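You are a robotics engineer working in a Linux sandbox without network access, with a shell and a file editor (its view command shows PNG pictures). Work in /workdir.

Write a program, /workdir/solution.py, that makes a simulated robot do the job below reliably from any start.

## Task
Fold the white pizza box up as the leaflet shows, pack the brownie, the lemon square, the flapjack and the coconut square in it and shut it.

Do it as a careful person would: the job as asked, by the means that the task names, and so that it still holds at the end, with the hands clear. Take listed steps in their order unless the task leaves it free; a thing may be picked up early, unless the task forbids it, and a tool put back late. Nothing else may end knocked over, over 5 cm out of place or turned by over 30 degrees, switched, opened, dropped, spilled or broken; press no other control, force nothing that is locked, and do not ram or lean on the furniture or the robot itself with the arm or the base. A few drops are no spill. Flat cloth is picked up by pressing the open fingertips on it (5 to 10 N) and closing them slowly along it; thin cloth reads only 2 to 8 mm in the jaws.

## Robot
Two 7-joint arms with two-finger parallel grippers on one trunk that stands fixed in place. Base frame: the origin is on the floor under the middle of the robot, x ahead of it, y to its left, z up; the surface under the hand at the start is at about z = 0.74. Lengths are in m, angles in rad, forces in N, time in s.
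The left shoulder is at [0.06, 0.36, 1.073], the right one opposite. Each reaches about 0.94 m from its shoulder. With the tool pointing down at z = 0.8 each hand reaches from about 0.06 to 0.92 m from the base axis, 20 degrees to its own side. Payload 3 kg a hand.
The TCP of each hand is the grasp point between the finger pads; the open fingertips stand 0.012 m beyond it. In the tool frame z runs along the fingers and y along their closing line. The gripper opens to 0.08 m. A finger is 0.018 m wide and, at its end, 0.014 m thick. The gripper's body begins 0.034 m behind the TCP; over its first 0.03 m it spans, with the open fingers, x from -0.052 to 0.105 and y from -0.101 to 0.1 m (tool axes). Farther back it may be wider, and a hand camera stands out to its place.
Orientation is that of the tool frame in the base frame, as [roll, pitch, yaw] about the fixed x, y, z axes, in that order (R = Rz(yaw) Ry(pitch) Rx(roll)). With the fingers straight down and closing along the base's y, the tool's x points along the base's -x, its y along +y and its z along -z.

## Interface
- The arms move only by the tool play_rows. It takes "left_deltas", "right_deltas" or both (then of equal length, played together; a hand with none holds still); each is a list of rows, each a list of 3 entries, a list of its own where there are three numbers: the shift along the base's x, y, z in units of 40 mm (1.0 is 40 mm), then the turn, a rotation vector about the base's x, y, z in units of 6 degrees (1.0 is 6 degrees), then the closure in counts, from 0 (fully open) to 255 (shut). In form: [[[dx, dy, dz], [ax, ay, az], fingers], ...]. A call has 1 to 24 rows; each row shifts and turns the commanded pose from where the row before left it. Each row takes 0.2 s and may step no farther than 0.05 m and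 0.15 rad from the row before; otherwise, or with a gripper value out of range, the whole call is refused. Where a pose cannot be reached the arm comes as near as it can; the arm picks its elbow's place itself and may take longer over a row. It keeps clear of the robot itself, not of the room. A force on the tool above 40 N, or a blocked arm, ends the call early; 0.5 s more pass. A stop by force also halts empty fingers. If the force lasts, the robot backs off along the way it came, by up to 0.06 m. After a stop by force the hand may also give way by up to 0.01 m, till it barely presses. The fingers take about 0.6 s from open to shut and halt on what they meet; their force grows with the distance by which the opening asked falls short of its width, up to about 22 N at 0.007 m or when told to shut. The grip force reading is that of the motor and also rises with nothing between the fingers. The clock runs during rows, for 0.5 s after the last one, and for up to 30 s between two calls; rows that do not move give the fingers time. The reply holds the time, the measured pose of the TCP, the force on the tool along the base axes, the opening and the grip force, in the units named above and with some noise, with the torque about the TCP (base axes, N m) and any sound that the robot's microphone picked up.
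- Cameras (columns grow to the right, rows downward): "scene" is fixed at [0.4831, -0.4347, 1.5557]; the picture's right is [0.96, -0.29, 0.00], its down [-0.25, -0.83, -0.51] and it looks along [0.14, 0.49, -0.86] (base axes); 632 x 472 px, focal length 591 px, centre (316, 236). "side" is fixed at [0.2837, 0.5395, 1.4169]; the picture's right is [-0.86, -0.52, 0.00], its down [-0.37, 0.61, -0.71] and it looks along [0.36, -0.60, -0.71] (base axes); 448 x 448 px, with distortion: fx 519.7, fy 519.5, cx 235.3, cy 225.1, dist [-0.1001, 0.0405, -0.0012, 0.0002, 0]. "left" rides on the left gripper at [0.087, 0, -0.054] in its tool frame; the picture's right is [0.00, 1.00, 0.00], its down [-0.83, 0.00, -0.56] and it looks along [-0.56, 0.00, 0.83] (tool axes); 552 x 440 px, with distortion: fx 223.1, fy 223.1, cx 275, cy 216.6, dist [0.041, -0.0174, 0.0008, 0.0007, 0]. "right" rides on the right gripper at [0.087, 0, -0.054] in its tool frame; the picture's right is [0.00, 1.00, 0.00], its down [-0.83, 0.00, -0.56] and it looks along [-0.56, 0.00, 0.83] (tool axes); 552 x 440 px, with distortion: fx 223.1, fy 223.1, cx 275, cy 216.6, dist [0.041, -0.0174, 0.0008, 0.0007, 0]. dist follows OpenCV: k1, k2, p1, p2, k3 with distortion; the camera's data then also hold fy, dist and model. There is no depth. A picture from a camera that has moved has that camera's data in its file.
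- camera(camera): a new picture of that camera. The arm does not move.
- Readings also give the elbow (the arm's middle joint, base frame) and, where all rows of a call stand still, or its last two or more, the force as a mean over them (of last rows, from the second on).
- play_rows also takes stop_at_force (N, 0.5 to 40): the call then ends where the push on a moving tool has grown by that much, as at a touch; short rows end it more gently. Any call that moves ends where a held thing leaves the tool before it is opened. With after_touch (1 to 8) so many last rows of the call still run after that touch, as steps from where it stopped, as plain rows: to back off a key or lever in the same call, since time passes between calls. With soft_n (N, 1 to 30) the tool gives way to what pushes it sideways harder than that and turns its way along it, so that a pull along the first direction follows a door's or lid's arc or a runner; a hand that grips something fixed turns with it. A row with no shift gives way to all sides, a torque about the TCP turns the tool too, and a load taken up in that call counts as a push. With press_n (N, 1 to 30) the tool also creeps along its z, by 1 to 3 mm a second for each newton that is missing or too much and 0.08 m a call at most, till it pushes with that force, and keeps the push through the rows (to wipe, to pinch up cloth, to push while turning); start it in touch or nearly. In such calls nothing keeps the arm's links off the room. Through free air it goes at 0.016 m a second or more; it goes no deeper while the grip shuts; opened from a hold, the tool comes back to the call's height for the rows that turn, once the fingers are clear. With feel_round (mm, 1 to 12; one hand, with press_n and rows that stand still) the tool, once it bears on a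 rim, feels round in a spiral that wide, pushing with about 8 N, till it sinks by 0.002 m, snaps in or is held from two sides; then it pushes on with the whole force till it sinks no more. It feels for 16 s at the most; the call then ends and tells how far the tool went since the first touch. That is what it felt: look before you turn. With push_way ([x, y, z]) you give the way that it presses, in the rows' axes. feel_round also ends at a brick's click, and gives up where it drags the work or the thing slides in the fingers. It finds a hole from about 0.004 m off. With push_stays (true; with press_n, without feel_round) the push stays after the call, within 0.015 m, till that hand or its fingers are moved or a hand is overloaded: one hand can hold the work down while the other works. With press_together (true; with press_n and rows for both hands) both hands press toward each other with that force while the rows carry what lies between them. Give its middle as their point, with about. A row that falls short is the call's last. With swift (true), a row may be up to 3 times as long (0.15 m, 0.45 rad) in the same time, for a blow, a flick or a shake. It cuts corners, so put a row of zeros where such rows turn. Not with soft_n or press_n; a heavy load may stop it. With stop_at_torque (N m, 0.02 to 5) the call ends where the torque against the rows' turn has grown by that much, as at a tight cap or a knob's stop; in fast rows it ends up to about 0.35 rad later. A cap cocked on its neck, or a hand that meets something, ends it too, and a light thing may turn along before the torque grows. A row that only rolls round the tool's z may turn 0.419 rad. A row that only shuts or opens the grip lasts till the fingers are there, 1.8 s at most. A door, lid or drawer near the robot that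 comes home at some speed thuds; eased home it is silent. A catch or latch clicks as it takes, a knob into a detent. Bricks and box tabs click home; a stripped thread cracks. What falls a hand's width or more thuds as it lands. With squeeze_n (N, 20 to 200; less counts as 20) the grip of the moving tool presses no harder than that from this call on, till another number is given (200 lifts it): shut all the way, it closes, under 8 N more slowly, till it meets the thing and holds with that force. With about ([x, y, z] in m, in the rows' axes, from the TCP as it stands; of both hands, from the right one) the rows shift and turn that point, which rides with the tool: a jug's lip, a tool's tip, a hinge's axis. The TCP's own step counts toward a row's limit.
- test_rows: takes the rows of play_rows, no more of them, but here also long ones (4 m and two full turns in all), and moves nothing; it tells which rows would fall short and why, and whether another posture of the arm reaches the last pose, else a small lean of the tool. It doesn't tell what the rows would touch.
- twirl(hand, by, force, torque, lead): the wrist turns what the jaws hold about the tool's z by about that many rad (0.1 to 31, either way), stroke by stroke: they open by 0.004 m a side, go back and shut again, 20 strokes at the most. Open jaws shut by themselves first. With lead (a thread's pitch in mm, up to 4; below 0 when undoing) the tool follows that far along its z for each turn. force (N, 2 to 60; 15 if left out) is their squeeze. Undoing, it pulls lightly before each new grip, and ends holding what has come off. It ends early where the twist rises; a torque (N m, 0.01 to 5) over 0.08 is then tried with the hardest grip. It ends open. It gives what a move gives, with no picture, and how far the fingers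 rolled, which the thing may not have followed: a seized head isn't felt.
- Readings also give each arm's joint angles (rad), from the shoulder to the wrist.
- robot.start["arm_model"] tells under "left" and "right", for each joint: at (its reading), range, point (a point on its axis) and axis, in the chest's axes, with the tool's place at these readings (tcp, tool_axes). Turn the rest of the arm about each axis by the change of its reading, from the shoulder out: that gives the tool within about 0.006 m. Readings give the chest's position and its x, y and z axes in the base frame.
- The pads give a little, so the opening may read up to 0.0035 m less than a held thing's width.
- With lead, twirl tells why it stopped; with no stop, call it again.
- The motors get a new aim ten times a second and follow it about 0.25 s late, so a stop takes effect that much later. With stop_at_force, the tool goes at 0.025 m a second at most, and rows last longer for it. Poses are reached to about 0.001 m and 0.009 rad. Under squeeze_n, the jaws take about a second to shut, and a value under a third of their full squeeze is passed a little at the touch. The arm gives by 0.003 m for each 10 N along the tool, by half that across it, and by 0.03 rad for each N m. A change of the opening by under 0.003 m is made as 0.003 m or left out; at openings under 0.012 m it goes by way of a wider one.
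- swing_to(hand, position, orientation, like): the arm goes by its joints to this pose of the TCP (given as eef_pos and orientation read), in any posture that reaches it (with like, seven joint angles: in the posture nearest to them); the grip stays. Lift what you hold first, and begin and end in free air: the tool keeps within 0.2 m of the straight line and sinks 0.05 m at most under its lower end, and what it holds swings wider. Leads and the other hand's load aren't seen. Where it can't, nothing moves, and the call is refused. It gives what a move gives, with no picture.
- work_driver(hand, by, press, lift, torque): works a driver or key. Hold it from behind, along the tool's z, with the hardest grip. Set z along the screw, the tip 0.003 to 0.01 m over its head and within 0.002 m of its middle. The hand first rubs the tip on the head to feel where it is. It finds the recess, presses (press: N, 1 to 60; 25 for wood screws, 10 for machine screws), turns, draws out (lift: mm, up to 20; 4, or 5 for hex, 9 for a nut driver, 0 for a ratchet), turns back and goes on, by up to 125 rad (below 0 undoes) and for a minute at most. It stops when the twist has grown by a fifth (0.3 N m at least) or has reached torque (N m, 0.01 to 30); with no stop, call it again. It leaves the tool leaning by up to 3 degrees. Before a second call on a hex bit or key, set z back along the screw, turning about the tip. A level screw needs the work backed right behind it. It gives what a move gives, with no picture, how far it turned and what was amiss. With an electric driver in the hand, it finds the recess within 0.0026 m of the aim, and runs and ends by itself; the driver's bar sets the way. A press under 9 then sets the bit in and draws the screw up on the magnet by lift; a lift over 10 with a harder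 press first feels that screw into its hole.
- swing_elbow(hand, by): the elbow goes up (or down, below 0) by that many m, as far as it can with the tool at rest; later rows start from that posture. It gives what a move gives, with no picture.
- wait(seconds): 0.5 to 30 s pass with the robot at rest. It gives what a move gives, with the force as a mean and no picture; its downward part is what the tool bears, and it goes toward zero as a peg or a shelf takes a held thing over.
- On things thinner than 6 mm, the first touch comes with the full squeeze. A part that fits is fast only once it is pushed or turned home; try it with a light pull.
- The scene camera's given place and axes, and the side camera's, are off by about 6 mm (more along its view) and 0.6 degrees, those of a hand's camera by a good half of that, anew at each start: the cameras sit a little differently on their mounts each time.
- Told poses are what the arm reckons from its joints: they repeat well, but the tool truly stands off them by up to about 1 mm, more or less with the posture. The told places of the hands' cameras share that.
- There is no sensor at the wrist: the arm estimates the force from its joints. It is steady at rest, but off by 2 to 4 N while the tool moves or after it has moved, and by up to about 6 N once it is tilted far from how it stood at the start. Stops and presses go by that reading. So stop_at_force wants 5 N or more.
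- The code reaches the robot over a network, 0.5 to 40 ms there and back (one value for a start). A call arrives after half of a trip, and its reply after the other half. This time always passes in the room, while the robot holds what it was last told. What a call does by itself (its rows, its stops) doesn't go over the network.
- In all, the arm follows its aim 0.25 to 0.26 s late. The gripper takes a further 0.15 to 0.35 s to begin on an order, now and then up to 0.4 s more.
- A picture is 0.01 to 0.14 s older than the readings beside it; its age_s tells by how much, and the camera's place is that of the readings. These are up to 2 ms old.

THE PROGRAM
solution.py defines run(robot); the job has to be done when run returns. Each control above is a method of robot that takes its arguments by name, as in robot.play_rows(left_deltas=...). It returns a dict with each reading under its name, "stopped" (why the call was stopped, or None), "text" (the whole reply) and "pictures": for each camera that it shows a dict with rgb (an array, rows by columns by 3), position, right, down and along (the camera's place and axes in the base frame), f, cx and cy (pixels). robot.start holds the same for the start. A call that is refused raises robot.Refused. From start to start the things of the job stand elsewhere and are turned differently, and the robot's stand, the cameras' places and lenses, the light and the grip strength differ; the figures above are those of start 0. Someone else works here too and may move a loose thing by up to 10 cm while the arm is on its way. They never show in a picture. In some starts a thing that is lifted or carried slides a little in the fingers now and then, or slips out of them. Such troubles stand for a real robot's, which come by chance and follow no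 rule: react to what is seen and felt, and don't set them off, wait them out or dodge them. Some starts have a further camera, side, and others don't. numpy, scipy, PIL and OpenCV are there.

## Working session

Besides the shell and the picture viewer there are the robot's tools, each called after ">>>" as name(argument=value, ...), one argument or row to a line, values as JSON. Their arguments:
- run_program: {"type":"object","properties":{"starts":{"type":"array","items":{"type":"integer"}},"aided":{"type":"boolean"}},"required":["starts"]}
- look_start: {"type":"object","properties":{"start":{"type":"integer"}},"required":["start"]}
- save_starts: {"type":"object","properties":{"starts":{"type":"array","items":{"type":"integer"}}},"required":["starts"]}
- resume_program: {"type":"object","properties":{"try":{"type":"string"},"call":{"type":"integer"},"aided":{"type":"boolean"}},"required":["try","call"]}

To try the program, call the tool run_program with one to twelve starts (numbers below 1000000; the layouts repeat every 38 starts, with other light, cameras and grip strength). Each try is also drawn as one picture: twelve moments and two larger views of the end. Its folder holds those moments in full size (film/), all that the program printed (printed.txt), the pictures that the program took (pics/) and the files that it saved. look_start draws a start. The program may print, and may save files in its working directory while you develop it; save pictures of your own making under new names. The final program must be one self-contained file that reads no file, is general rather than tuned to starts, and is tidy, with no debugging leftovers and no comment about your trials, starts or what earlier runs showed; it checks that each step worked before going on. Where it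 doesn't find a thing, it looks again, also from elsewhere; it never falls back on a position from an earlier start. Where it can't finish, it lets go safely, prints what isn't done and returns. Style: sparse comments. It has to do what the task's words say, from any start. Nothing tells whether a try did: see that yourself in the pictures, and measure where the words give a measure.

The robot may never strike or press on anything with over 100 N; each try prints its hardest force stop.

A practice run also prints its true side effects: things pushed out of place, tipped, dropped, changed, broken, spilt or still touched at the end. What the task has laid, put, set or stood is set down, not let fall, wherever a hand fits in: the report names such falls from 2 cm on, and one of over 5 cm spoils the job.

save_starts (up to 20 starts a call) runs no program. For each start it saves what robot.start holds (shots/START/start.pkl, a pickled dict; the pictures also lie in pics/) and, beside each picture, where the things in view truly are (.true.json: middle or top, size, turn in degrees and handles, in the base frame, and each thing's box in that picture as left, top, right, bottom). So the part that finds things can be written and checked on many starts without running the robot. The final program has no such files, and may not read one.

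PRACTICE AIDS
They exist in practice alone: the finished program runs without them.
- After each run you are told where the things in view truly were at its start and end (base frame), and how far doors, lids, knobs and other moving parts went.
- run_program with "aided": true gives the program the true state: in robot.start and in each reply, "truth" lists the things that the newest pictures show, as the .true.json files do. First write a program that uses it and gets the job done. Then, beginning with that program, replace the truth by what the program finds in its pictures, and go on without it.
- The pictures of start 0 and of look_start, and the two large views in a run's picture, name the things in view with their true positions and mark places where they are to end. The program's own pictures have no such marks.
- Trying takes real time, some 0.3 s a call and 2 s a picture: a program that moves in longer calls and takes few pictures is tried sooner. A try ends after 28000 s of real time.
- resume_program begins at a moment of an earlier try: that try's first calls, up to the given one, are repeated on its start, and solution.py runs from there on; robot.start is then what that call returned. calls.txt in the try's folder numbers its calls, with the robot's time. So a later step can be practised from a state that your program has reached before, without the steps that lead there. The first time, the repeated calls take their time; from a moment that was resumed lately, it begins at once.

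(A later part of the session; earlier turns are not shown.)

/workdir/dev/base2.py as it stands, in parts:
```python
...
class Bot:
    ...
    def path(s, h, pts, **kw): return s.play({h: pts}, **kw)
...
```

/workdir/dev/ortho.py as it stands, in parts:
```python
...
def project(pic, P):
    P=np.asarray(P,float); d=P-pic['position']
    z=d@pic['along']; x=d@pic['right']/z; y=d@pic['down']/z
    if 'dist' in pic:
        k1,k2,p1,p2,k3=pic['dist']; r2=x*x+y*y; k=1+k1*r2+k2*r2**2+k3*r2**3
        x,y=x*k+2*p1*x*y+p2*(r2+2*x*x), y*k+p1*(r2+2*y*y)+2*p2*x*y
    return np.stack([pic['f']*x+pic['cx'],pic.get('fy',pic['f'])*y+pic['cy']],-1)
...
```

```bash
cd /workdir
python3 - <<'EOF'
import cv2, numpy as np, json, sys
sys.path.insert(0,'dev')
from ortho import project
out=[]
for f in ('runs/004_start29/pics/020_left','runs/004_start29/pics/021_right'):
    j=json.load(open(f+'.json'))
    pic=dict(j, position=np.array([0.087,0,-0.054]), right=np.array([0,1.,0]), down=np.array([-0.8268,0,-0.5626]), along=np.array([-0.5626,0,0.8268]))
    im=cv2.imread(f+'.png')
    s=0.000125
    ys=np.arange(-0.08,0.08,s); zs=np.arange(-0.04,0.02,s)
    Z,Y=np.meshgrid(zs,ys,indexing='ij')
    m=project(pic,np.stack([np.full_like(Y,0.009),Y,Z],-1)).astype(np.float32)
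    o=cv2.convertScaleAbs(cv2.remap(im,m[...,0],m[...,1],cv2.INTER_CUBIC),alpha=1.5)
    for y in np.arange(-0.08,0.08,0.005):
        for z in np.arange(-0.038,0.02,0.005):
            cv2.circle(o,(int((y+0.08)/s),int((z+0.04)/s)),1,(0,0,255),-1)
            if abs(y+0.08)<1e-6: cv2.putText(o,'%d'%round((0.012-z)*1000),(0,int((z+0.04)/s)),0,0.45,(0,0,255),1)
        cv2.putText(o,'%d'%round(y*1000),(int((y+0.08)/s),470),0,0.45,(0,0,255),1)
    out.append(o)
cv2.imwrite('pics/v.png',np.vstack(out))
EOF
```

```text
(no output)
```

View /workdir/pics/v.png

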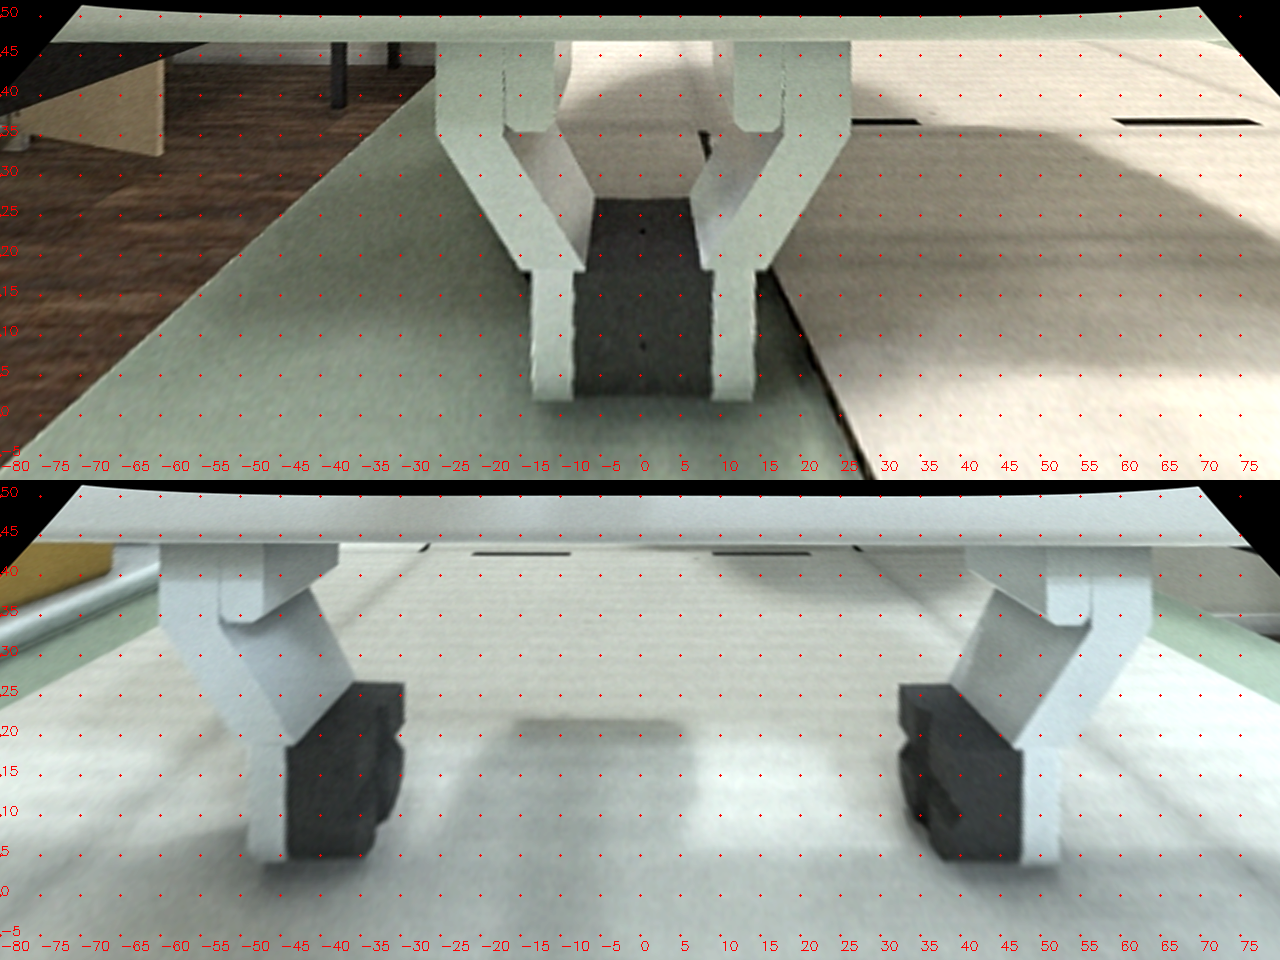

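```bash
mkdir -p /workdir/src && cd /workdir && cat > src/core.py <<'EOF'
import re

import cv2
import numpy as np
from scipy import ndimage, optimize
from scipy.spatial.transform import Rotation

# The work frame has its origin on the table under the middle of the box's floor,
# X away from the robot, Y toward the box's front wall and Z up.
EX, EY, EZ = np.eye(3)
CARD = 0.003
TIP = 0.012
FRONT, BACK = 'front hand', 'back hand'
SHUT, OPEN = 255, 0


class Trouble(Exception):
    """A step that could not be done."""


def vec(*values):
    return np.array(values, float)


def cos(degrees):
    return np.cos(np.radians(degrees))


def sin(degrees):
    return np.sin(np.radians(degrees))


def turn(axis, degrees):
    return Rotation.from_rotvec(np.asarray(axis) * np.radians(degrees)).as_matrix()


def counts(opening):
    return int(np.clip(round(255 * (1 - opening / 0.08)), 0, 255))


def posture(camera, toward=EX, lean=0.0):
    """Fingers down, hand camera on the side `camera`, wrist leaning `toward`."""
    upright = np.column_stack([camera, np.cross(-EZ, camera), -EZ])
    return turn(np.cross(EZ, toward), lean) @ upright


class Hands:
    """Moves the midpoint between the fingertips, in the work frame."""

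    def __init__(self, robot):
        self.robot = robot
        self.reply = robot.start
        self.aims = {arm: self.measured(arm) for arm in ('left', 'right')}
        self.grips = {arm: counts(self.reply[arm + '_opening']) for arm in self.aims}
        self.set_frame(np.zeros(3), 0.0, False)

    def set_frame(self, origin, yaw, mirrored):
        self.origin, self.yaw, self.mirrored = np.array(origin, float), yaw, mirrored
        self.flip = np.diag([1.0, -1.0 if mirrored else 1.0, 1.0])
        self.axes = turn(EZ, yaw) @ self.flip
        self.arm = dict(zip((FRONT, BACK), ('right', 'left') if mirrored else ('left', 'right')))

    def measured(self, arm):
        return (np.array(self.reply[arm + '_eef_pos']),
                Rotation.from_euler('xyz', self.reply[arm + '_orientation']).as_matrix())

    def to_work(self, tcp, axes):
        return self.axes.T @ (tcp + TIP * axes[:, 2] - self.origin), self.axes.T @ axes @ self.flip

    def to_base(self, tip, axes):
        axes = self.axes @ axes @ self.flip
        return self.origin + self.axes @ tip - TIP * axes[:, 2], axes

    def aim(self, hand):
        return self.to_work(*self.aims[self.arm[hand]])

    def at(self, hand):
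        return self.to_work(*self.measured(self.arm[hand]))

    def force(self, hand):
        return self.axes.T @ np.array(self.reply[self.arm[hand] + '_force'])

    def read(self, hand, what):
        return self.reply[self.arm[hand] + '_' + what]

    def track(self, hand, points, step):
        """Base-frame (tcp, axes, grip) for each row through points of (tip[, axes[, grip]])."""
        tip, axes = self.aim(hand)
        grip, rows = self.grips[self.arm[hand]], []
        for point in points:
            new_tip, new_axes, new_grip = (*point, None, None)[:3]
            new_axes = axes if new_axes is None else new_axes
            grip = grip if new_grip is None else new_grip
            spin = Rotation.from_matrix(new_axes @ axes.T).as_rotvec()
            angle = np.linalg.norm(spin)
            count = max(1, int(np.ceil(max(np.linalg.norm(new_tip - tip) / step, angle / 0.145) - 1e-6)))
            for part in np.arange(1, count + 1) / count:
                between = Rotation.from_rotvec(spin * part).as_matrix() @ axes
                rows.append((*self.to_base(tip + (new_tip - tip) * part, between), grip))
            tip, axes = new_tip, new_axes
        return rows

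    def deltas(self, arm, rows):
        tcp, axes = self.aims[arm]
        out = []
        for new_tcp, new_axes, grip in rows:
            spin = Rotation.from_matrix(new_axes @ axes.T).as_rotvec(degrees=True)
            out.append([((new_tcp - tcp) / 0.04).tolist(), (spin / 6).tolist(), int(grip)])
            tcp, axes = new_tcp, new_axes
        return out

    def play(self, paths, step=0.045, free=False, **options):
        """Plays a path for each hand; tells whether a touch ended it."""
        tracks = {self.arm[hand]: self.track(hand, points, step) for hand, points in paths.items()}
        length = max(map(len, tracks.values()))
        for rows in tracks.values():
            rows += rows[-1:] * (length - len(rows))
        for first in range(0, length, 24):
            parts = {arm: rows[first:first + 24] for arm, rows in tracks.items()}
            self.reply = self.robot.play_rows(
                **{arm + '_deltas': self.deltas(arm, rows) for arm, rows in parts.items()}, **options)
            stopped = self.reply['stopped']
            for arm, rows in parts.items():
                self.update_aim(arm, rows, stopped, free)
            self.log(paths)
            if stopped and 'as was asked' not in stopped:
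                raise Trouble(stopped)
            if stopped:
                return True
        return False

    def update_aim(self, arm, rows, stopped, free):
        tcp, axes = self.measured(arm)
        row = re.search(r'row (\d+)', stopped or '')
        goal, goal_axes, self.grips[arm] = rows[min(int(row.group(1)), len(rows)) - 1 if row else -1]
        if stopped and 'as was asked' in stopped:
            way = goal - self.aims[arm][0]
            self.aims[arm] = goal + way * ((tcp - goal) @ way) / max(way @ way, 1e-12), goal_axes
        elif stopped or np.linalg.norm(tcp - goal) > 0.02:
            self.aims[arm] = tcp, axes
        elif free:
            # In free air the reading corrects what stops have left of error in the aim.
            slip = Rotation.from_matrix(axes @ goal_axes.T).as_rotvec()
            self.aims[arm] = (goal + tcp) / 2, Rotation.from_rotvec(slip / 2).as_matrix() @ goal_axes
        else:
            self.aims[arm] = goal, goal_axes

    def log(self, paths):
        pass

    def follow(self, hand, points, **options):
        return self.play({hand: points}, **options)

    def shift(self, hand, by, grip=None, **options):
        return self.follow(hand, [(self.aim(hand)[0] + by, None, grip)], **options)

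    def touch(self, hand, by, force=5.0):
        return self.shift(hand, by, step=max(0.004, np.linalg.norm(by) / 23), stop_at_force=force)

    def route(self, hand, tip, axes, grip=None, height=0.085):
        """Up, across at `height`, and down to the pose."""
        here = self.aim(hand)[0]
        points = [(vec(*here[:2], height),)] if here[2] < height - 0.003 else []
        points.append((vec(*tip[:2], max(height, tip[2])), axes, grip))
        return points + ([(tip,)] if tip[2] < height else [])

    def travel(self, hand, tip, axes, grip=None, height=0.085):
        self.follow(hand, self.route(hand, tip, axes, grip, height), free=True)

    def wait(self, seconds):
        self.reply = self.robot.wait(seconds=seconds)
EOF
cat > src/debug.py <<'EOF'


import pickle
np.set_printoptions(precision=1, suppress=True, linewidth=200)
SHORT = {'lid flap':'flap','lid':'lid','right lid wing':'wingN','left lid wing':'wingF','right back ear':'bEN','left back ear':'bEF','right front ear':'fEN','left front ear':'fEF','inner wall':'inner','wall top':'top','front wall':'front','back wall':'back','right side':'sideN','left side':'sideF'}
LOG = open('log.txt', 'w', buffering=1)
def state(s, L=None):
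    out = ''
    for t in (L or s.reply).get('truth', []):
        n = t['name'].replace('white pizza box','').strip()
        if n == '': out = 'box%s %d t%d '%(np.round(s.axes.T@(np.array(t['centre'])-s.origin)*1000).astype(int), t['yaw'], t['tilt']) + out
        elif n in SHORT and abs(t['now']) > 0.5: out += '%s=%.0f '%(SHORT[n], t['now'])
    return out
def _log(s, paths):
    import inspect
    L = s.reply
    who = [f.function for f in inspect.stack()[2:8] if f.function not in ('follow','shift','travel','play','run','<module>')][:2]
    extra = [l for l in L['text'].split('\n') if l.split(':')[0] not in L and 'joints allow' not in l]
    snd = {k:v for k,v in L.items() if re.search('sound|heard|hear|short', k)}
    print(s.robot.n, '%.0fs'%L['t'], '/'.join(who), *['%s%s e%s F%s o%.1f'%(h[0].upper(), s.at(h)[0]*1000, (s.at(h)[0]-s.aim(h)[0])*1000, s.force(h), s.read(h,'opening')*1000) for h in paths],
          ('TOUCH' if 'as was asked' in L['stopped'] else L['stopped'][:200]) if L['stopped'] else '', extra or '', snd or '', state(s), file=LOG)
Hands.log = _log
class Counted:
    def __init__(s, robot): s.r = robot; s.n = 0; s.start = robot.start; s.Refused = robot.Refused
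    def __getattr__(s, k):
        def f(**kw):
            s.n += 1
            return getattr(s.r, k)(**kw)
        return f
def note(h, *a):
    print(h.robot.n, '%.0fs'%h.reply['t'], *a, state(h)); print('#', h.robot.n, *a, state(h), file=LOG)
def snap(h, *cams):
    for c in cams: r = h.robot.camera(camera=h.arm.get(c, c))
    if 'truth' in r: h.reply = dict(h.reply, truth=r['truth'])
    return r['pictures'][h.arm.get(c, c)]
def true_frame(h):
    t = [t for t in h.reply['truth'] if t['name'] == 'white pizza box'][0]
    yaw = (t['yaw'] + 360) % 360 - 180
    mirrored = abs(yaw) > 90
    h.set_frame([*t['centre'][:2], 0.74], t['yaw'] if mirrored else yaw, mirrored)
def resume(robot):
    robot = Counted(robot)
    if 'left_opening' not in robot.start: robot.start = robot.wait(seconds=0.5)
    h = Hands(robot); true_frame(h)
    return h
EOF
cat > src/fold.py <<'EOF'


class Panel:
    """A panel by a point of its crease, its direction when flat and its length."""

    def __init__(self, x, y, out, length):
        self.crease, self.out, self.length = vec(x, y, CARD / 2), out, length

    def way(self, angle):
        return cos(angle) * self.out + sin(angle) * EZ

    def point(self, angle, radius, off=CARD / 2):
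        """The point at `radius` from the crease and `off` beyond the panel's middle plane, outside."""
        return self.crease + radius * self.way(angle) + off * self.way(angle - 90)


def ear(side, end):
    return Panel(side * 0.103, end * 0.083, end * EY, 0.0595 if end > 0 else 0.055)


def outer_side(hand):
    return EY if hand == FRONT else -EY


def hold_down(hands, hand, x, y, lean=0.0):
    axes = posture(outer_side(hand), outer_side(hand), lean)
    rise = 0.009 * sin(lean)
    hands.travel(hand, vec(x, y, CARD + rise + 0.007), axes, OPEN)
    if not hands.touch(hand, -0.014 * EZ):
        raise Trouble('the card is not under the holding hand')
    hands.shift(hand, -0.0065 * EZ)


def lift_edge(hands, hand, panel, camera, top=70):
    """Raises a flat panel by pressing a finger's pad on its free edge."""
    opening, start_lean = 0.06, 3.5

    def pose(pad, lean):
        return pad - opening / 2 * panel.way(-lean), posture(camera, panel.out, lean)

    hands.travel(hand, *pose(panel.point(0, panel.length + 0.008, -0.006), start_lean), counts(opening))
    if not hands.touch(hand, -0.013 * EZ):
        raise Trouble('the table is not under the finger')
    if not hands.touch(hand, -0.012 * panel.out):
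        raise Trouble('the edge of the card was not felt')
    pad = hands.aim(hand)[0] + opening / 2 * panel.way(-start_lean)
    error = pad - panel.point(0, panel.length, 0)
    print('edge', error * 1000, file=LOG)
    arc = [pose(error + panel.point(angle, panel.length - 0.003, 0), start_lean + angle * 0.2)
           for angle in (0, 4, 10, *np.linspace(18, top, 7))]
    hands.follow(hand, arc)
    hands.shift(hand, 0.035 * panel.out + 0.01 * EZ)


def press_over(hands, hand, panel, camera, top, dwell, first=20, lean=15):
    """Bends a raised panel on to the angle `top` with the side of the shut fingers."""
    def pose(angle):
        tilt = np.interp(angle, [30, 75], [0, lean])
        up = panel.way(90 - tilt)
        depth = panel.way(angle) if angle > 90 - tilt else up
        edge = panel.point(angle, panel.length) - 0.011 * depth
        return edge + 0.009 * panel.way(-tilt), posture(camera, panel.out, tilt)

    tip, axes = pose(first)
    hands.travel(hand, tip + 0.008 * panel.out, axes, SHUT)
    angles = np.linspace(first, top, 13)
    hands.follow(hand, [pose(angle) for angle in angles])
    hands.wait(dwell)
    note(hands, 'pressed')
    hands.follow(hand, [pose(angle) for angle in np.linspace(top, 70, 6)[1:]] + [(pose(70)[0] + 0.01 * panel.out + 0.025 * EZ,)])


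def fold_ears(hands, hand, holder, end):
    hands.travel(hand, vec(-0.05, end * 0.2, 0.11), posture(-EX))
    hold_down(hands, holder, 0.0, -end * 0.033)
    for side in (1, -1):
        lift_edge(hands, hand, ear(side, end), -EX)
        note(hands, 'lifted')
    for side in (-1, 1):
        press_over(hands, hand, ear(side, end), outer_side(hand), 165, 3)
        note(hands, 'rest')
EOF
cat > dev/mk.sh <<'EOF'
#!/bin/bash
# usage: mk.sh files... < run body
cd /workdir; cat src/core.py src/debug.py > solution.py
for f in "$@"; do cat src/$f.py >> solution.py; done
printf '\n\n' >> solution.py; cat >> solution.py; python3 -c "import ast;ast.parse(open('solution.py').read())"
EOF
chmod +x dev/mk.sh; cat > dev/log.sh <<'EOF'
#!/bin/bash
d=$(ls -d /workdir/runs/* | sort -t/ -k4 -n | tail -1); [ -n "$2" ] && d=$(ls -d /workdir/runs/$2_*)
tail -n ${1:-40} $d/log.txt | cut -c1-330
EOF
chmod +x dev/log.sh; dev/mk.sh fold <<'EOF'
def run(robot):
    h = resume(robot)
    h.travel(FRONT, vec(-0.05, 0.2, 0.2), posture(EY))
    h.travel(BACK, vec(-0.05, -0.2, 0.2), posture(-EX))
    snap(h, 'scene', 'side', FRONT, BACK)
    fold_ears(h, BACK, FRONT, -1)
    snap(h, 'scene', BACK)
    h.shift(FRONT, 0.085*EZ)
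    h.play({FRONT: [(vec(-0.05, 0.2, 0.11), posture(-EX))], BACK: h.route(BACK, vec(0,-0.1,0.1), posture(-EY))})
    note(h, 'back ears done')
    fold_ears(h, FRONT, BACK, 1)
    snap(h, 'scene', FRONT)
    h.wait(0.5)
    note(h, 'front ears done')
EOF
```

```text
(no output)
```

>>> run_program(
  starts=[29],
  aided=true,
)

```text
start 29: the program crashed; ended at 13 s after 13 calls; force stops 0; side effects: bake box is still touched; bake box left dust is still touched; picture: runs/011_start29/film.png
truly, at the start (base frame, m): white pizza box middle [0.607, 0.027, 0.741], turned 179.0 degrees; brownie middle [0.798, 0.124, 0.759], turned -93.0 degrees; white pizza box inside top [0.607, 0.026, 0.743], turned 179.0 degrees; lemon square middle [0.795, 0.042, 0.759], turned -90.0 degrees; flapjack middle [0.793, -0.04, 0.759], turned -95.0 degrees; coconut square middle [0.79, -0.121, 0.759], turned -91.0 degrees; white pizza box lid middle [0.602, -0.189, 0.741], turned to 0.0 degrees (shut 90.0, open 0.0); blue lolly stick middle [0.563, 0.377, 0.797], turned -90.0 degrees; white pizza box lid flap middle [0.6, -0.29, 0.741], turned to 0.0 degrees (shut 90.0, open 0.0); purple lolly stick middle [0.638, 0.377, 0.797], turned -90.0 degrees; white pizza box left lid wing middle [0.698, -0.194, 0.741], turned to 0.0 degrees (shut 90.0, open 0.0); white pizza box right lid wing middle [0.506, -0.19, 0.741], turned to 0.0 degrees (shut 90.0, open 0.0); green lolly stick middle [0.713, 0.377, 0.797], turned -90.0 degrees; white pizza box back wall middle [0.604, -0.083, 0.741], turned to -0.0 degrees (shut 90.0, open 0.0); orange lolly stick middle [0.563, 0.453, 0.797], turned -90.0 degrees; yellow lolly stick middle [0.638, 0.453, 0.797], turned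 -90.0 degrees
truly, at the end (base frame, m): white pizza box middle [0.607, 0.028, 0.742], turned 179.0 degrees; brownie middle [0.798, 0.124, 0.759], turned -93.0 degrees; white pizza box inside top [0.607, 0.026, 0.743], turned 179.0 degrees; lemon square middle [0.795, 0.042, 0.759], turned -90.0 degrees; flapjack middle [0.793, -0.04, 0.759], turned -95.0 degrees; coconut square middle [0.79, -0.121, 0.759], turned -91.0 degrees; white pizza box left back ear middle [0.711, -0.084, 0.742], turned to 0.0 degrees (shut 90.0, open 0.0); white pizza box front wall middle [0.609, 0.139, 0.742], turned to 0.0 degrees (shut 90.0, open 0.0); white pizza box back wall middle [0.605, -0.083, 0.742], turned to -0.0 degrees (shut 90.0, open 0.0); white pizza box left side middle [0.713, 0.026, 0.742], turned to 0.0 degrees (shut 90.0, open 0.0); white pizza box wall top middle [0.609, 0.166, 0.742], turned to -0.0 degrees (shut 90.0, open 0.0); white pizza box right side middle [0.501, 0.03, 0.742], turned to 0.0 degrees (shut 90.0, open 0.0); white pizza box left lid wing middle [0.699, -0.193, 0.742], turned to -0.0 degrees (shut 90.0, open 0.0); narrow platter middle [0.794, 0.001, 0.744], turned -92.0 degrees; white pizza box left front ear middle [0.714, 0.139, 0.742], turned to 0.0 degrees (shut 90.0, open 0.0); white pizza box inner wall middle [0.61, 0.193, 0.742], turned to -0.0 degrees (shut 90.0, open 0.0)
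truly, parts that move: white pizza box lid turns from 90 (shut) to 0 (open) degrees: 0 at the start, 0 to 0 on the way, -0 at the end; white pizza box lid flap turns from 90 (shut) to 0 (open) degrees: 0 at the start, 0 to 0 on the way, 0 at the end; white pizza box left lid wing turns from 90 (shut) to 0 (open) degrees: 0 at the start, 0 to 0 on the way, -0 at the end; white pizza box right lid wing turns from 90 (shut) to 0 (open) degrees: 0 at the start, 0 to 0 on the way, 0 at the end; white pizza box back wall turns from 90 (shut) to 0 (open) degrees: -0 at the start, -0 to -0 on the way, -0 at the end; white pizza box inner wall turns from 90 (shut) to 0 (open) degrees: 0 at the start, 0 to 0 on the way, -0 at the end; white pizza box wall top turns from 90 (shut) to 0 (open) degrees: -0 at the start, -0 to -0 on the way, -0 at the end; white pizza box front wall turns from 90 (shut) to 0 (open) degrees: -0 at the start, -0 to -0 on the way, 0 at the end
Traceback (most recent call last):
  File "solution.py", line 305, in run
    fold_ears(h, BACK, FRONT, -1)
    ~~~~~~~~~^^^^^^^^^^^^^^^^^^^^
  File "solution.py", line 293, in fold_ears
    lift_edge(hands, hand, ear(side, end), -EX)
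    ~~~~~~~~~^^^^^^^^^^^^^^^^^^^^^^^^^^^^^^^^^^
  File "solution.py", line 261, in lift_edge
    raise Trouble('the edge of the card was not felt')
<run_path>.Trouble: the edge of the card was not felt
```

```bash
/workdir/dev/log.sh 36
```

```text
1 3s _run_code/_run_module_as_main F[-49.9 199.6 200.1] e[ 0.1 -0.2  0.1] F[-0.7 -0.5  0.2] o80.0    box[0 0 1] 179 t0 
2 4s _run_code/_run_module_as_main B[ -50.2 -200.1  200. ] e[-0.1 -0.1  0. ] F[ 0.7 -0.2 -0.9] o80.0    box[0 0 1] 179 t0 
7 5s fold_ears/_run_code B[ -50.3 -200.1  109.7] e[-0.2 -0.1 -0.1] F[-0.5  0.6  0.3] o80.0    box[0 0 1] 179 t0 
8 7s hold_down/fold_ears F[ 0.  32.9  9.1] e[ 0.  -0.  -0.4] F[-0.5 -1.6 -1.7] o80.0    box[0 0 1] 179 t0 
9 9s touch/hold_down F[ 0.4 32.7  2.9] e[ 0.4 -0.2  0. ] F[ 0.5 -1.   0. ] o80.0 TOUCH   box[0 0 1] 179 t0 
10 9s hold_down/fold_ears F[ 0.9 32.3  2.7] e[ 0.9 -0.6  6.3] F[-4.3  1.6 12.2] o80.0    box[0 0 1] 179 t0 
11 11s lift_edge/fold_ears B[ 102.  -116.2    9.1] e[-0.5 -0.1 -0.1] F[ 0.5  0.3 -0.9] o60.0    box[0 0 1] 179 t0 
12 12s touch/lift_edge B[ 101.8 -116.2    6.3] e[-0.7 -0.  -0. ] F[ 1.  -0.8  0.8] o60.0 TOUCH   box[0 0 2] 179 t0 
13 13s touch/lift_edge B[ 102.4 -103.7    6.5] e[-0.1  0.4  0.2] F[-0.5 -0.8 -0.3] o59.8    box[0 1 2] 179 t0 
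```

```bash
cd /workdir && python3 - <<'EOF'
s=open('src/fold.py').read()
s=s.replace("""def ear(side, end):
    return Panel(side * 0.103,""","""def ear(side, end, across=0.104):
    return Panel(side * across,""")
s=s.replace("lift_edge(hands, hand, ear(side, end), -EX)","lift_edge(hands, hand, ear(side, end, 0.104 if end > 0 else 0.116), -EX)")
s=s.replace("panel.length + 0.008, -0.006","panel.length + 0.006, -0.006").replace("-0.0065 * EZ","-0.009 * EZ")
open('src/fold.py','w').write(s)
s=open('src/debug.py').read()
s=s.replace("'run','<module>')","'run','<module>','_run_code','_run_module_as_main','touch')")
open('src/debug.py','w').write(s)
EOF
dev/mk.sh fold <<'EOF'
def run(robot):
    h = resume(robot)
    h.travel(FRONT, vec(-0.05, 0.2, 0.2), posture(EY))
    h.travel(BACK, vec(-0.05, -0.2, 0.2), posture(-EX))
    snap(h, 'scene', 'side', FRONT, BACK)
    fold_ears(h, BACK, FRONT, -1)
    snap(h, 'scene', BACK)
    h.shift(FRONT, 0.085*EZ)
    h.play({FRONT: [(vec(-0.05, 0.2, 0.11), posture(-EX))], BACK: h.route(BACK, vec(0,-0.1,0.1), posture(-EY))})
    note(h, 'back ears done')
    fold_ears(h, FRONT, BACK, 1)
    snap(h, 'scene', FRONT)
    h.wait(0.5)
    note(h, 'front ears done')
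EOF
```

```text
(no output)
```

>>> run_program(
  starts=[29],
  aided=true,
)

```text
start 29: the program crashed; ended at 22 s after 17 calls; force stops 0; side effects: bake box is still touched; picture: runs/012_start29/film.png
truly, at the start (base frame, m): white pizza box middle [0.607, 0.027, 0.741], turned 179.0 degrees; brownie middle [0.798, 0.124, 0.759], turned -93.0 degrees; white pizza box inside top [0.607, 0.026, 0.743], turned 179.0 degrees; lemon square middle [0.795, 0.042, 0.759], turned -90.0 degrees; flapjack middle [0.793, -0.04, 0.759], turned -95.0 degrees; coconut square middle [0.79, -0.121, 0.759], turned -91.0 degrees; white pizza box lid middle [0.602, -0.189, 0.741], turned to 0.0 degrees (shut 90.0, open 0.0); blue lolly stick middle [0.563, 0.377, 0.797], turned -90.0 degrees; white pizza box lid flap middle [0.6, -0.29, 0.741], turned to 0.0 degrees (shut 90.0, open 0.0); purple lolly stick middle [0.638, 0.377, 0.797], turned -90.0 degrees; white pizza box left lid wing middle [0.698, -0.194, 0.741], turned to 0.0 degrees (shut 90.0, open 0.0); white pizza box right lid wing middle [0.506, -0.19, 0.741], turned to 0.0 degrees (shut 90.0, open 0.0); green lolly stick middle [0.713, 0.377, 0.797], turned -90.0 degrees; white pizza box back wall middle [0.604, -0.083, 0.741], turned to -0.0 degrees (shut 90.0, open 0.0); orange lolly stick middle [0.563, 0.453, 0.797], turned -90.0 degrees; yellow lolly stick middle [0.638, 0.453, 0.797], turned -90.0 degrees
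truly, at the end (base frame, m): white pizza box middle [0.606, 0.032, 0.741], turned -180.0 degrees; brownie middle [0.798, 0.124, 0.759], turned -93.0 degrees; white pizza box inside top [0.606, 0.03, 0.743], turned -180.0 degrees; lemon square middle [0.795, 0.042, 0.759], turned -90.0 degrees; flapjack middle [0.793, -0.04, 0.759], turned -95.0 degrees; coconut square middle [0.79, -0.121, 0.759], turned -91.0 degrees; white pizza box front wall middle [0.605, 0.143, 0.742], turned to 0.0 degrees (shut 90.0, open 0.0); white pizza box right back ear middle [0.501, -0.079, 0.742], turned to 0.0 degrees (shut 90.0, open 0.0); white pizza box left side middle [0.712, 0.033, 0.741], turned to -0.0 degrees (shut 90.0, open 0.0); white pizza box back wall middle [0.607, -0.079, 0.741], turned to 0.0 degrees (shut 90.0, open 0.0); white pizza box right side middle [0.5, 0.031, 0.742], turned to 0.0 degrees (shut 90.0, open 0.0); white pizza box wall top middle [0.605, 0.17, 0.742], turned to -0.0 degrees (shut 90.0, open 0.0); white pizza box right lid wing middle [0.512, -0.188, 0.742], turned to 0.0 degrees (shut 90.0, open 0.0); white pizza box left front ear middle [0.711, 0.145, 0.742], turned to 0.0 degrees (shut 90.0, open 0.0); white pizza box right front ear middle [0.499, 0.144, 0.742], turned to 0.0 degrees (shut 90.0, open 0.0); white pizza box inner wall middle [0.605, 0.197, 0.742], turned to -0.0 degrees (shut 90.0, open 0.0)
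truly, parts that move: white pizza box lid turns from 90 (shut) to 0 (open) degrees: 0 at the start, 0 to 0 on the way, -0 at the end; white pizza box lid flap turns from 90 (shut) to 0 (open) degrees: 0 at the start, 0 to 0 on the way, 0 at the end; white pizza box left lid wing turns from 90 (shut) to 0 (open) degrees: 0 at the start, 0 to 0 on the way, -0 at the end; white pizza box right lid wing turns from 90 (shut) to 0 (open) degrees: 0 at the start, 0 to 0 on the way, 0 at the end; white pizza box back wall turns from 90 (shut) to 0 (open) degrees: -0 at the start, -0 to -0 on the way, 0 at the end; white pizza box inner wall turns from 90 (shut) to 0 (open) degrees: 0 at the start, 0 to 0 on the way, -0 at the end; white pizza box wall top turns from 90 (shut) to 0 (open) degrees: -0 at the start, -0 to -0 on the way, -0 at the end; white pizza box front wall turns from 90 (shut) to 0 (open) degrees: -0 at the start, -0 to -0 on the way, 0 at the end
15 18s lifted box[-1  5  1] -180 t0 
Traceback (most recent call last):
  File "solution.py", line 305, in run
    fold_ears(h, BACK, FRONT, -1)
    ~~~~~~~~~^^^^^^^^^^^^^^^^^^^^
  File "solution.py", line 293, in fold_ears
    lift_edge(hands, hand, ear(side, end, 0.104 if end > 0 else 0.116), -EX)
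    ~~~~~~~~~^^^^^^^^^^^^^^^^^^^^^^^^^^^^^^^^^^^^^^^^^^^^^^^^^^^^^^^^^^^^^^^
  File "solution.py", line 259, in lift_edge
    raise Trouble('the table is not under the finger')
<run_path>.Trouble: the table is not under the finger
```

```bash
/workdir/dev/log.sh 70 | grep -v '^#' | cut -c1-170
```

```text
1 3s  F[-49.3 199.4 200.1] e[ 0.4 -0.3  0.1] F[-1.   0.4  0. ] o80.0    box[0 0 1] 179 t0 
2 4s  B[ -50.8 -199.6  200.1] e[-0.4  0.2  0.1] F[ 0.9  0.  -1.5] o80.0    box[0 0 1] 179 t0 
7 5s fold_ears B[ -50.4 -200.3  109.9] e[-0.2 -0.2 -0. ] F[-0.4  0.6  0.6] o80.0    box[0 0 1] 179 t0 
8 7s hold_down/fold_ears F[-0.8 32.3  9.5] e[-0.4 -0.4 -0.2] F[ 1.  -2.1  0.4] o80.0    box[0 0 1] 179 t0 
9 8s hold_down/fold_ears F[-0.7 32.6  3.1] e[-0.3 -0.1  0. ] F[ 0.6 -0.7  1. ] o80.0 TOUCH   box[0 0 1] 179 t0 
10 9s hold_down/fold_ears F[-0.2 32.2  2.9] e[ 0.2 -0.5  8.8] F[-5.5  3.1 19.1] o80.0    box[0 0 1] 179 t0 
11 11s lift_edge/fold_ears B[ 115.2 -113.5    9.8] e[-0.4  0.3  0.2] F[-0.3 -0.   0. ] o60.0    box[0 0 1] 179 t0 
12 12s lift_edge/fold_ears B[ 115.  -114.2    3.5] e[-0.6 -0.5 -0. ] F[ 0.  -0.5  0.9] o60.0 TOUCH   box[0 0 1] 179 t0 
13 14s lift_edge/fold_ears B[ 115.5 -104.1    3.6] e[-0.  -0.   0.1] F[-0.6 -0.1 -0.9] o60.0 TOUCH   box[-1  4  1] -180 t0 
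edge [-0.4  4.   0.2]
14 16s lift_edge/fold_ears B[116.  -68.6  59.1] e[ 0.4 -0.3 -0.5] F[ 0.5  0.3 -0.9] o60.0    box[-1  5  1] -180 t0 
15 18s lift_edge/fold_ears B[ 116.3 -102.6   69.5] e[ 0.7  0.7 -0.1] F[-0.7 -0.   0.2] o60.0    box[-1  5  1] -180 t0 
16 19s lift_edge/fold_ears B[ -69.5 -111.8   85.2] e[0. 0. 0.] F[ 0.1  0.6 -0.2] o60.0    box[-1  5  1] -180 t0 
17 22s lift_edge/fold_ears B[ -69.8 -112.    71.9] e[-0.3 -0.1 -0.3] F[-0.9 -0.3  0.9] o60.0    box[-1  5  1] -180 t0 
```

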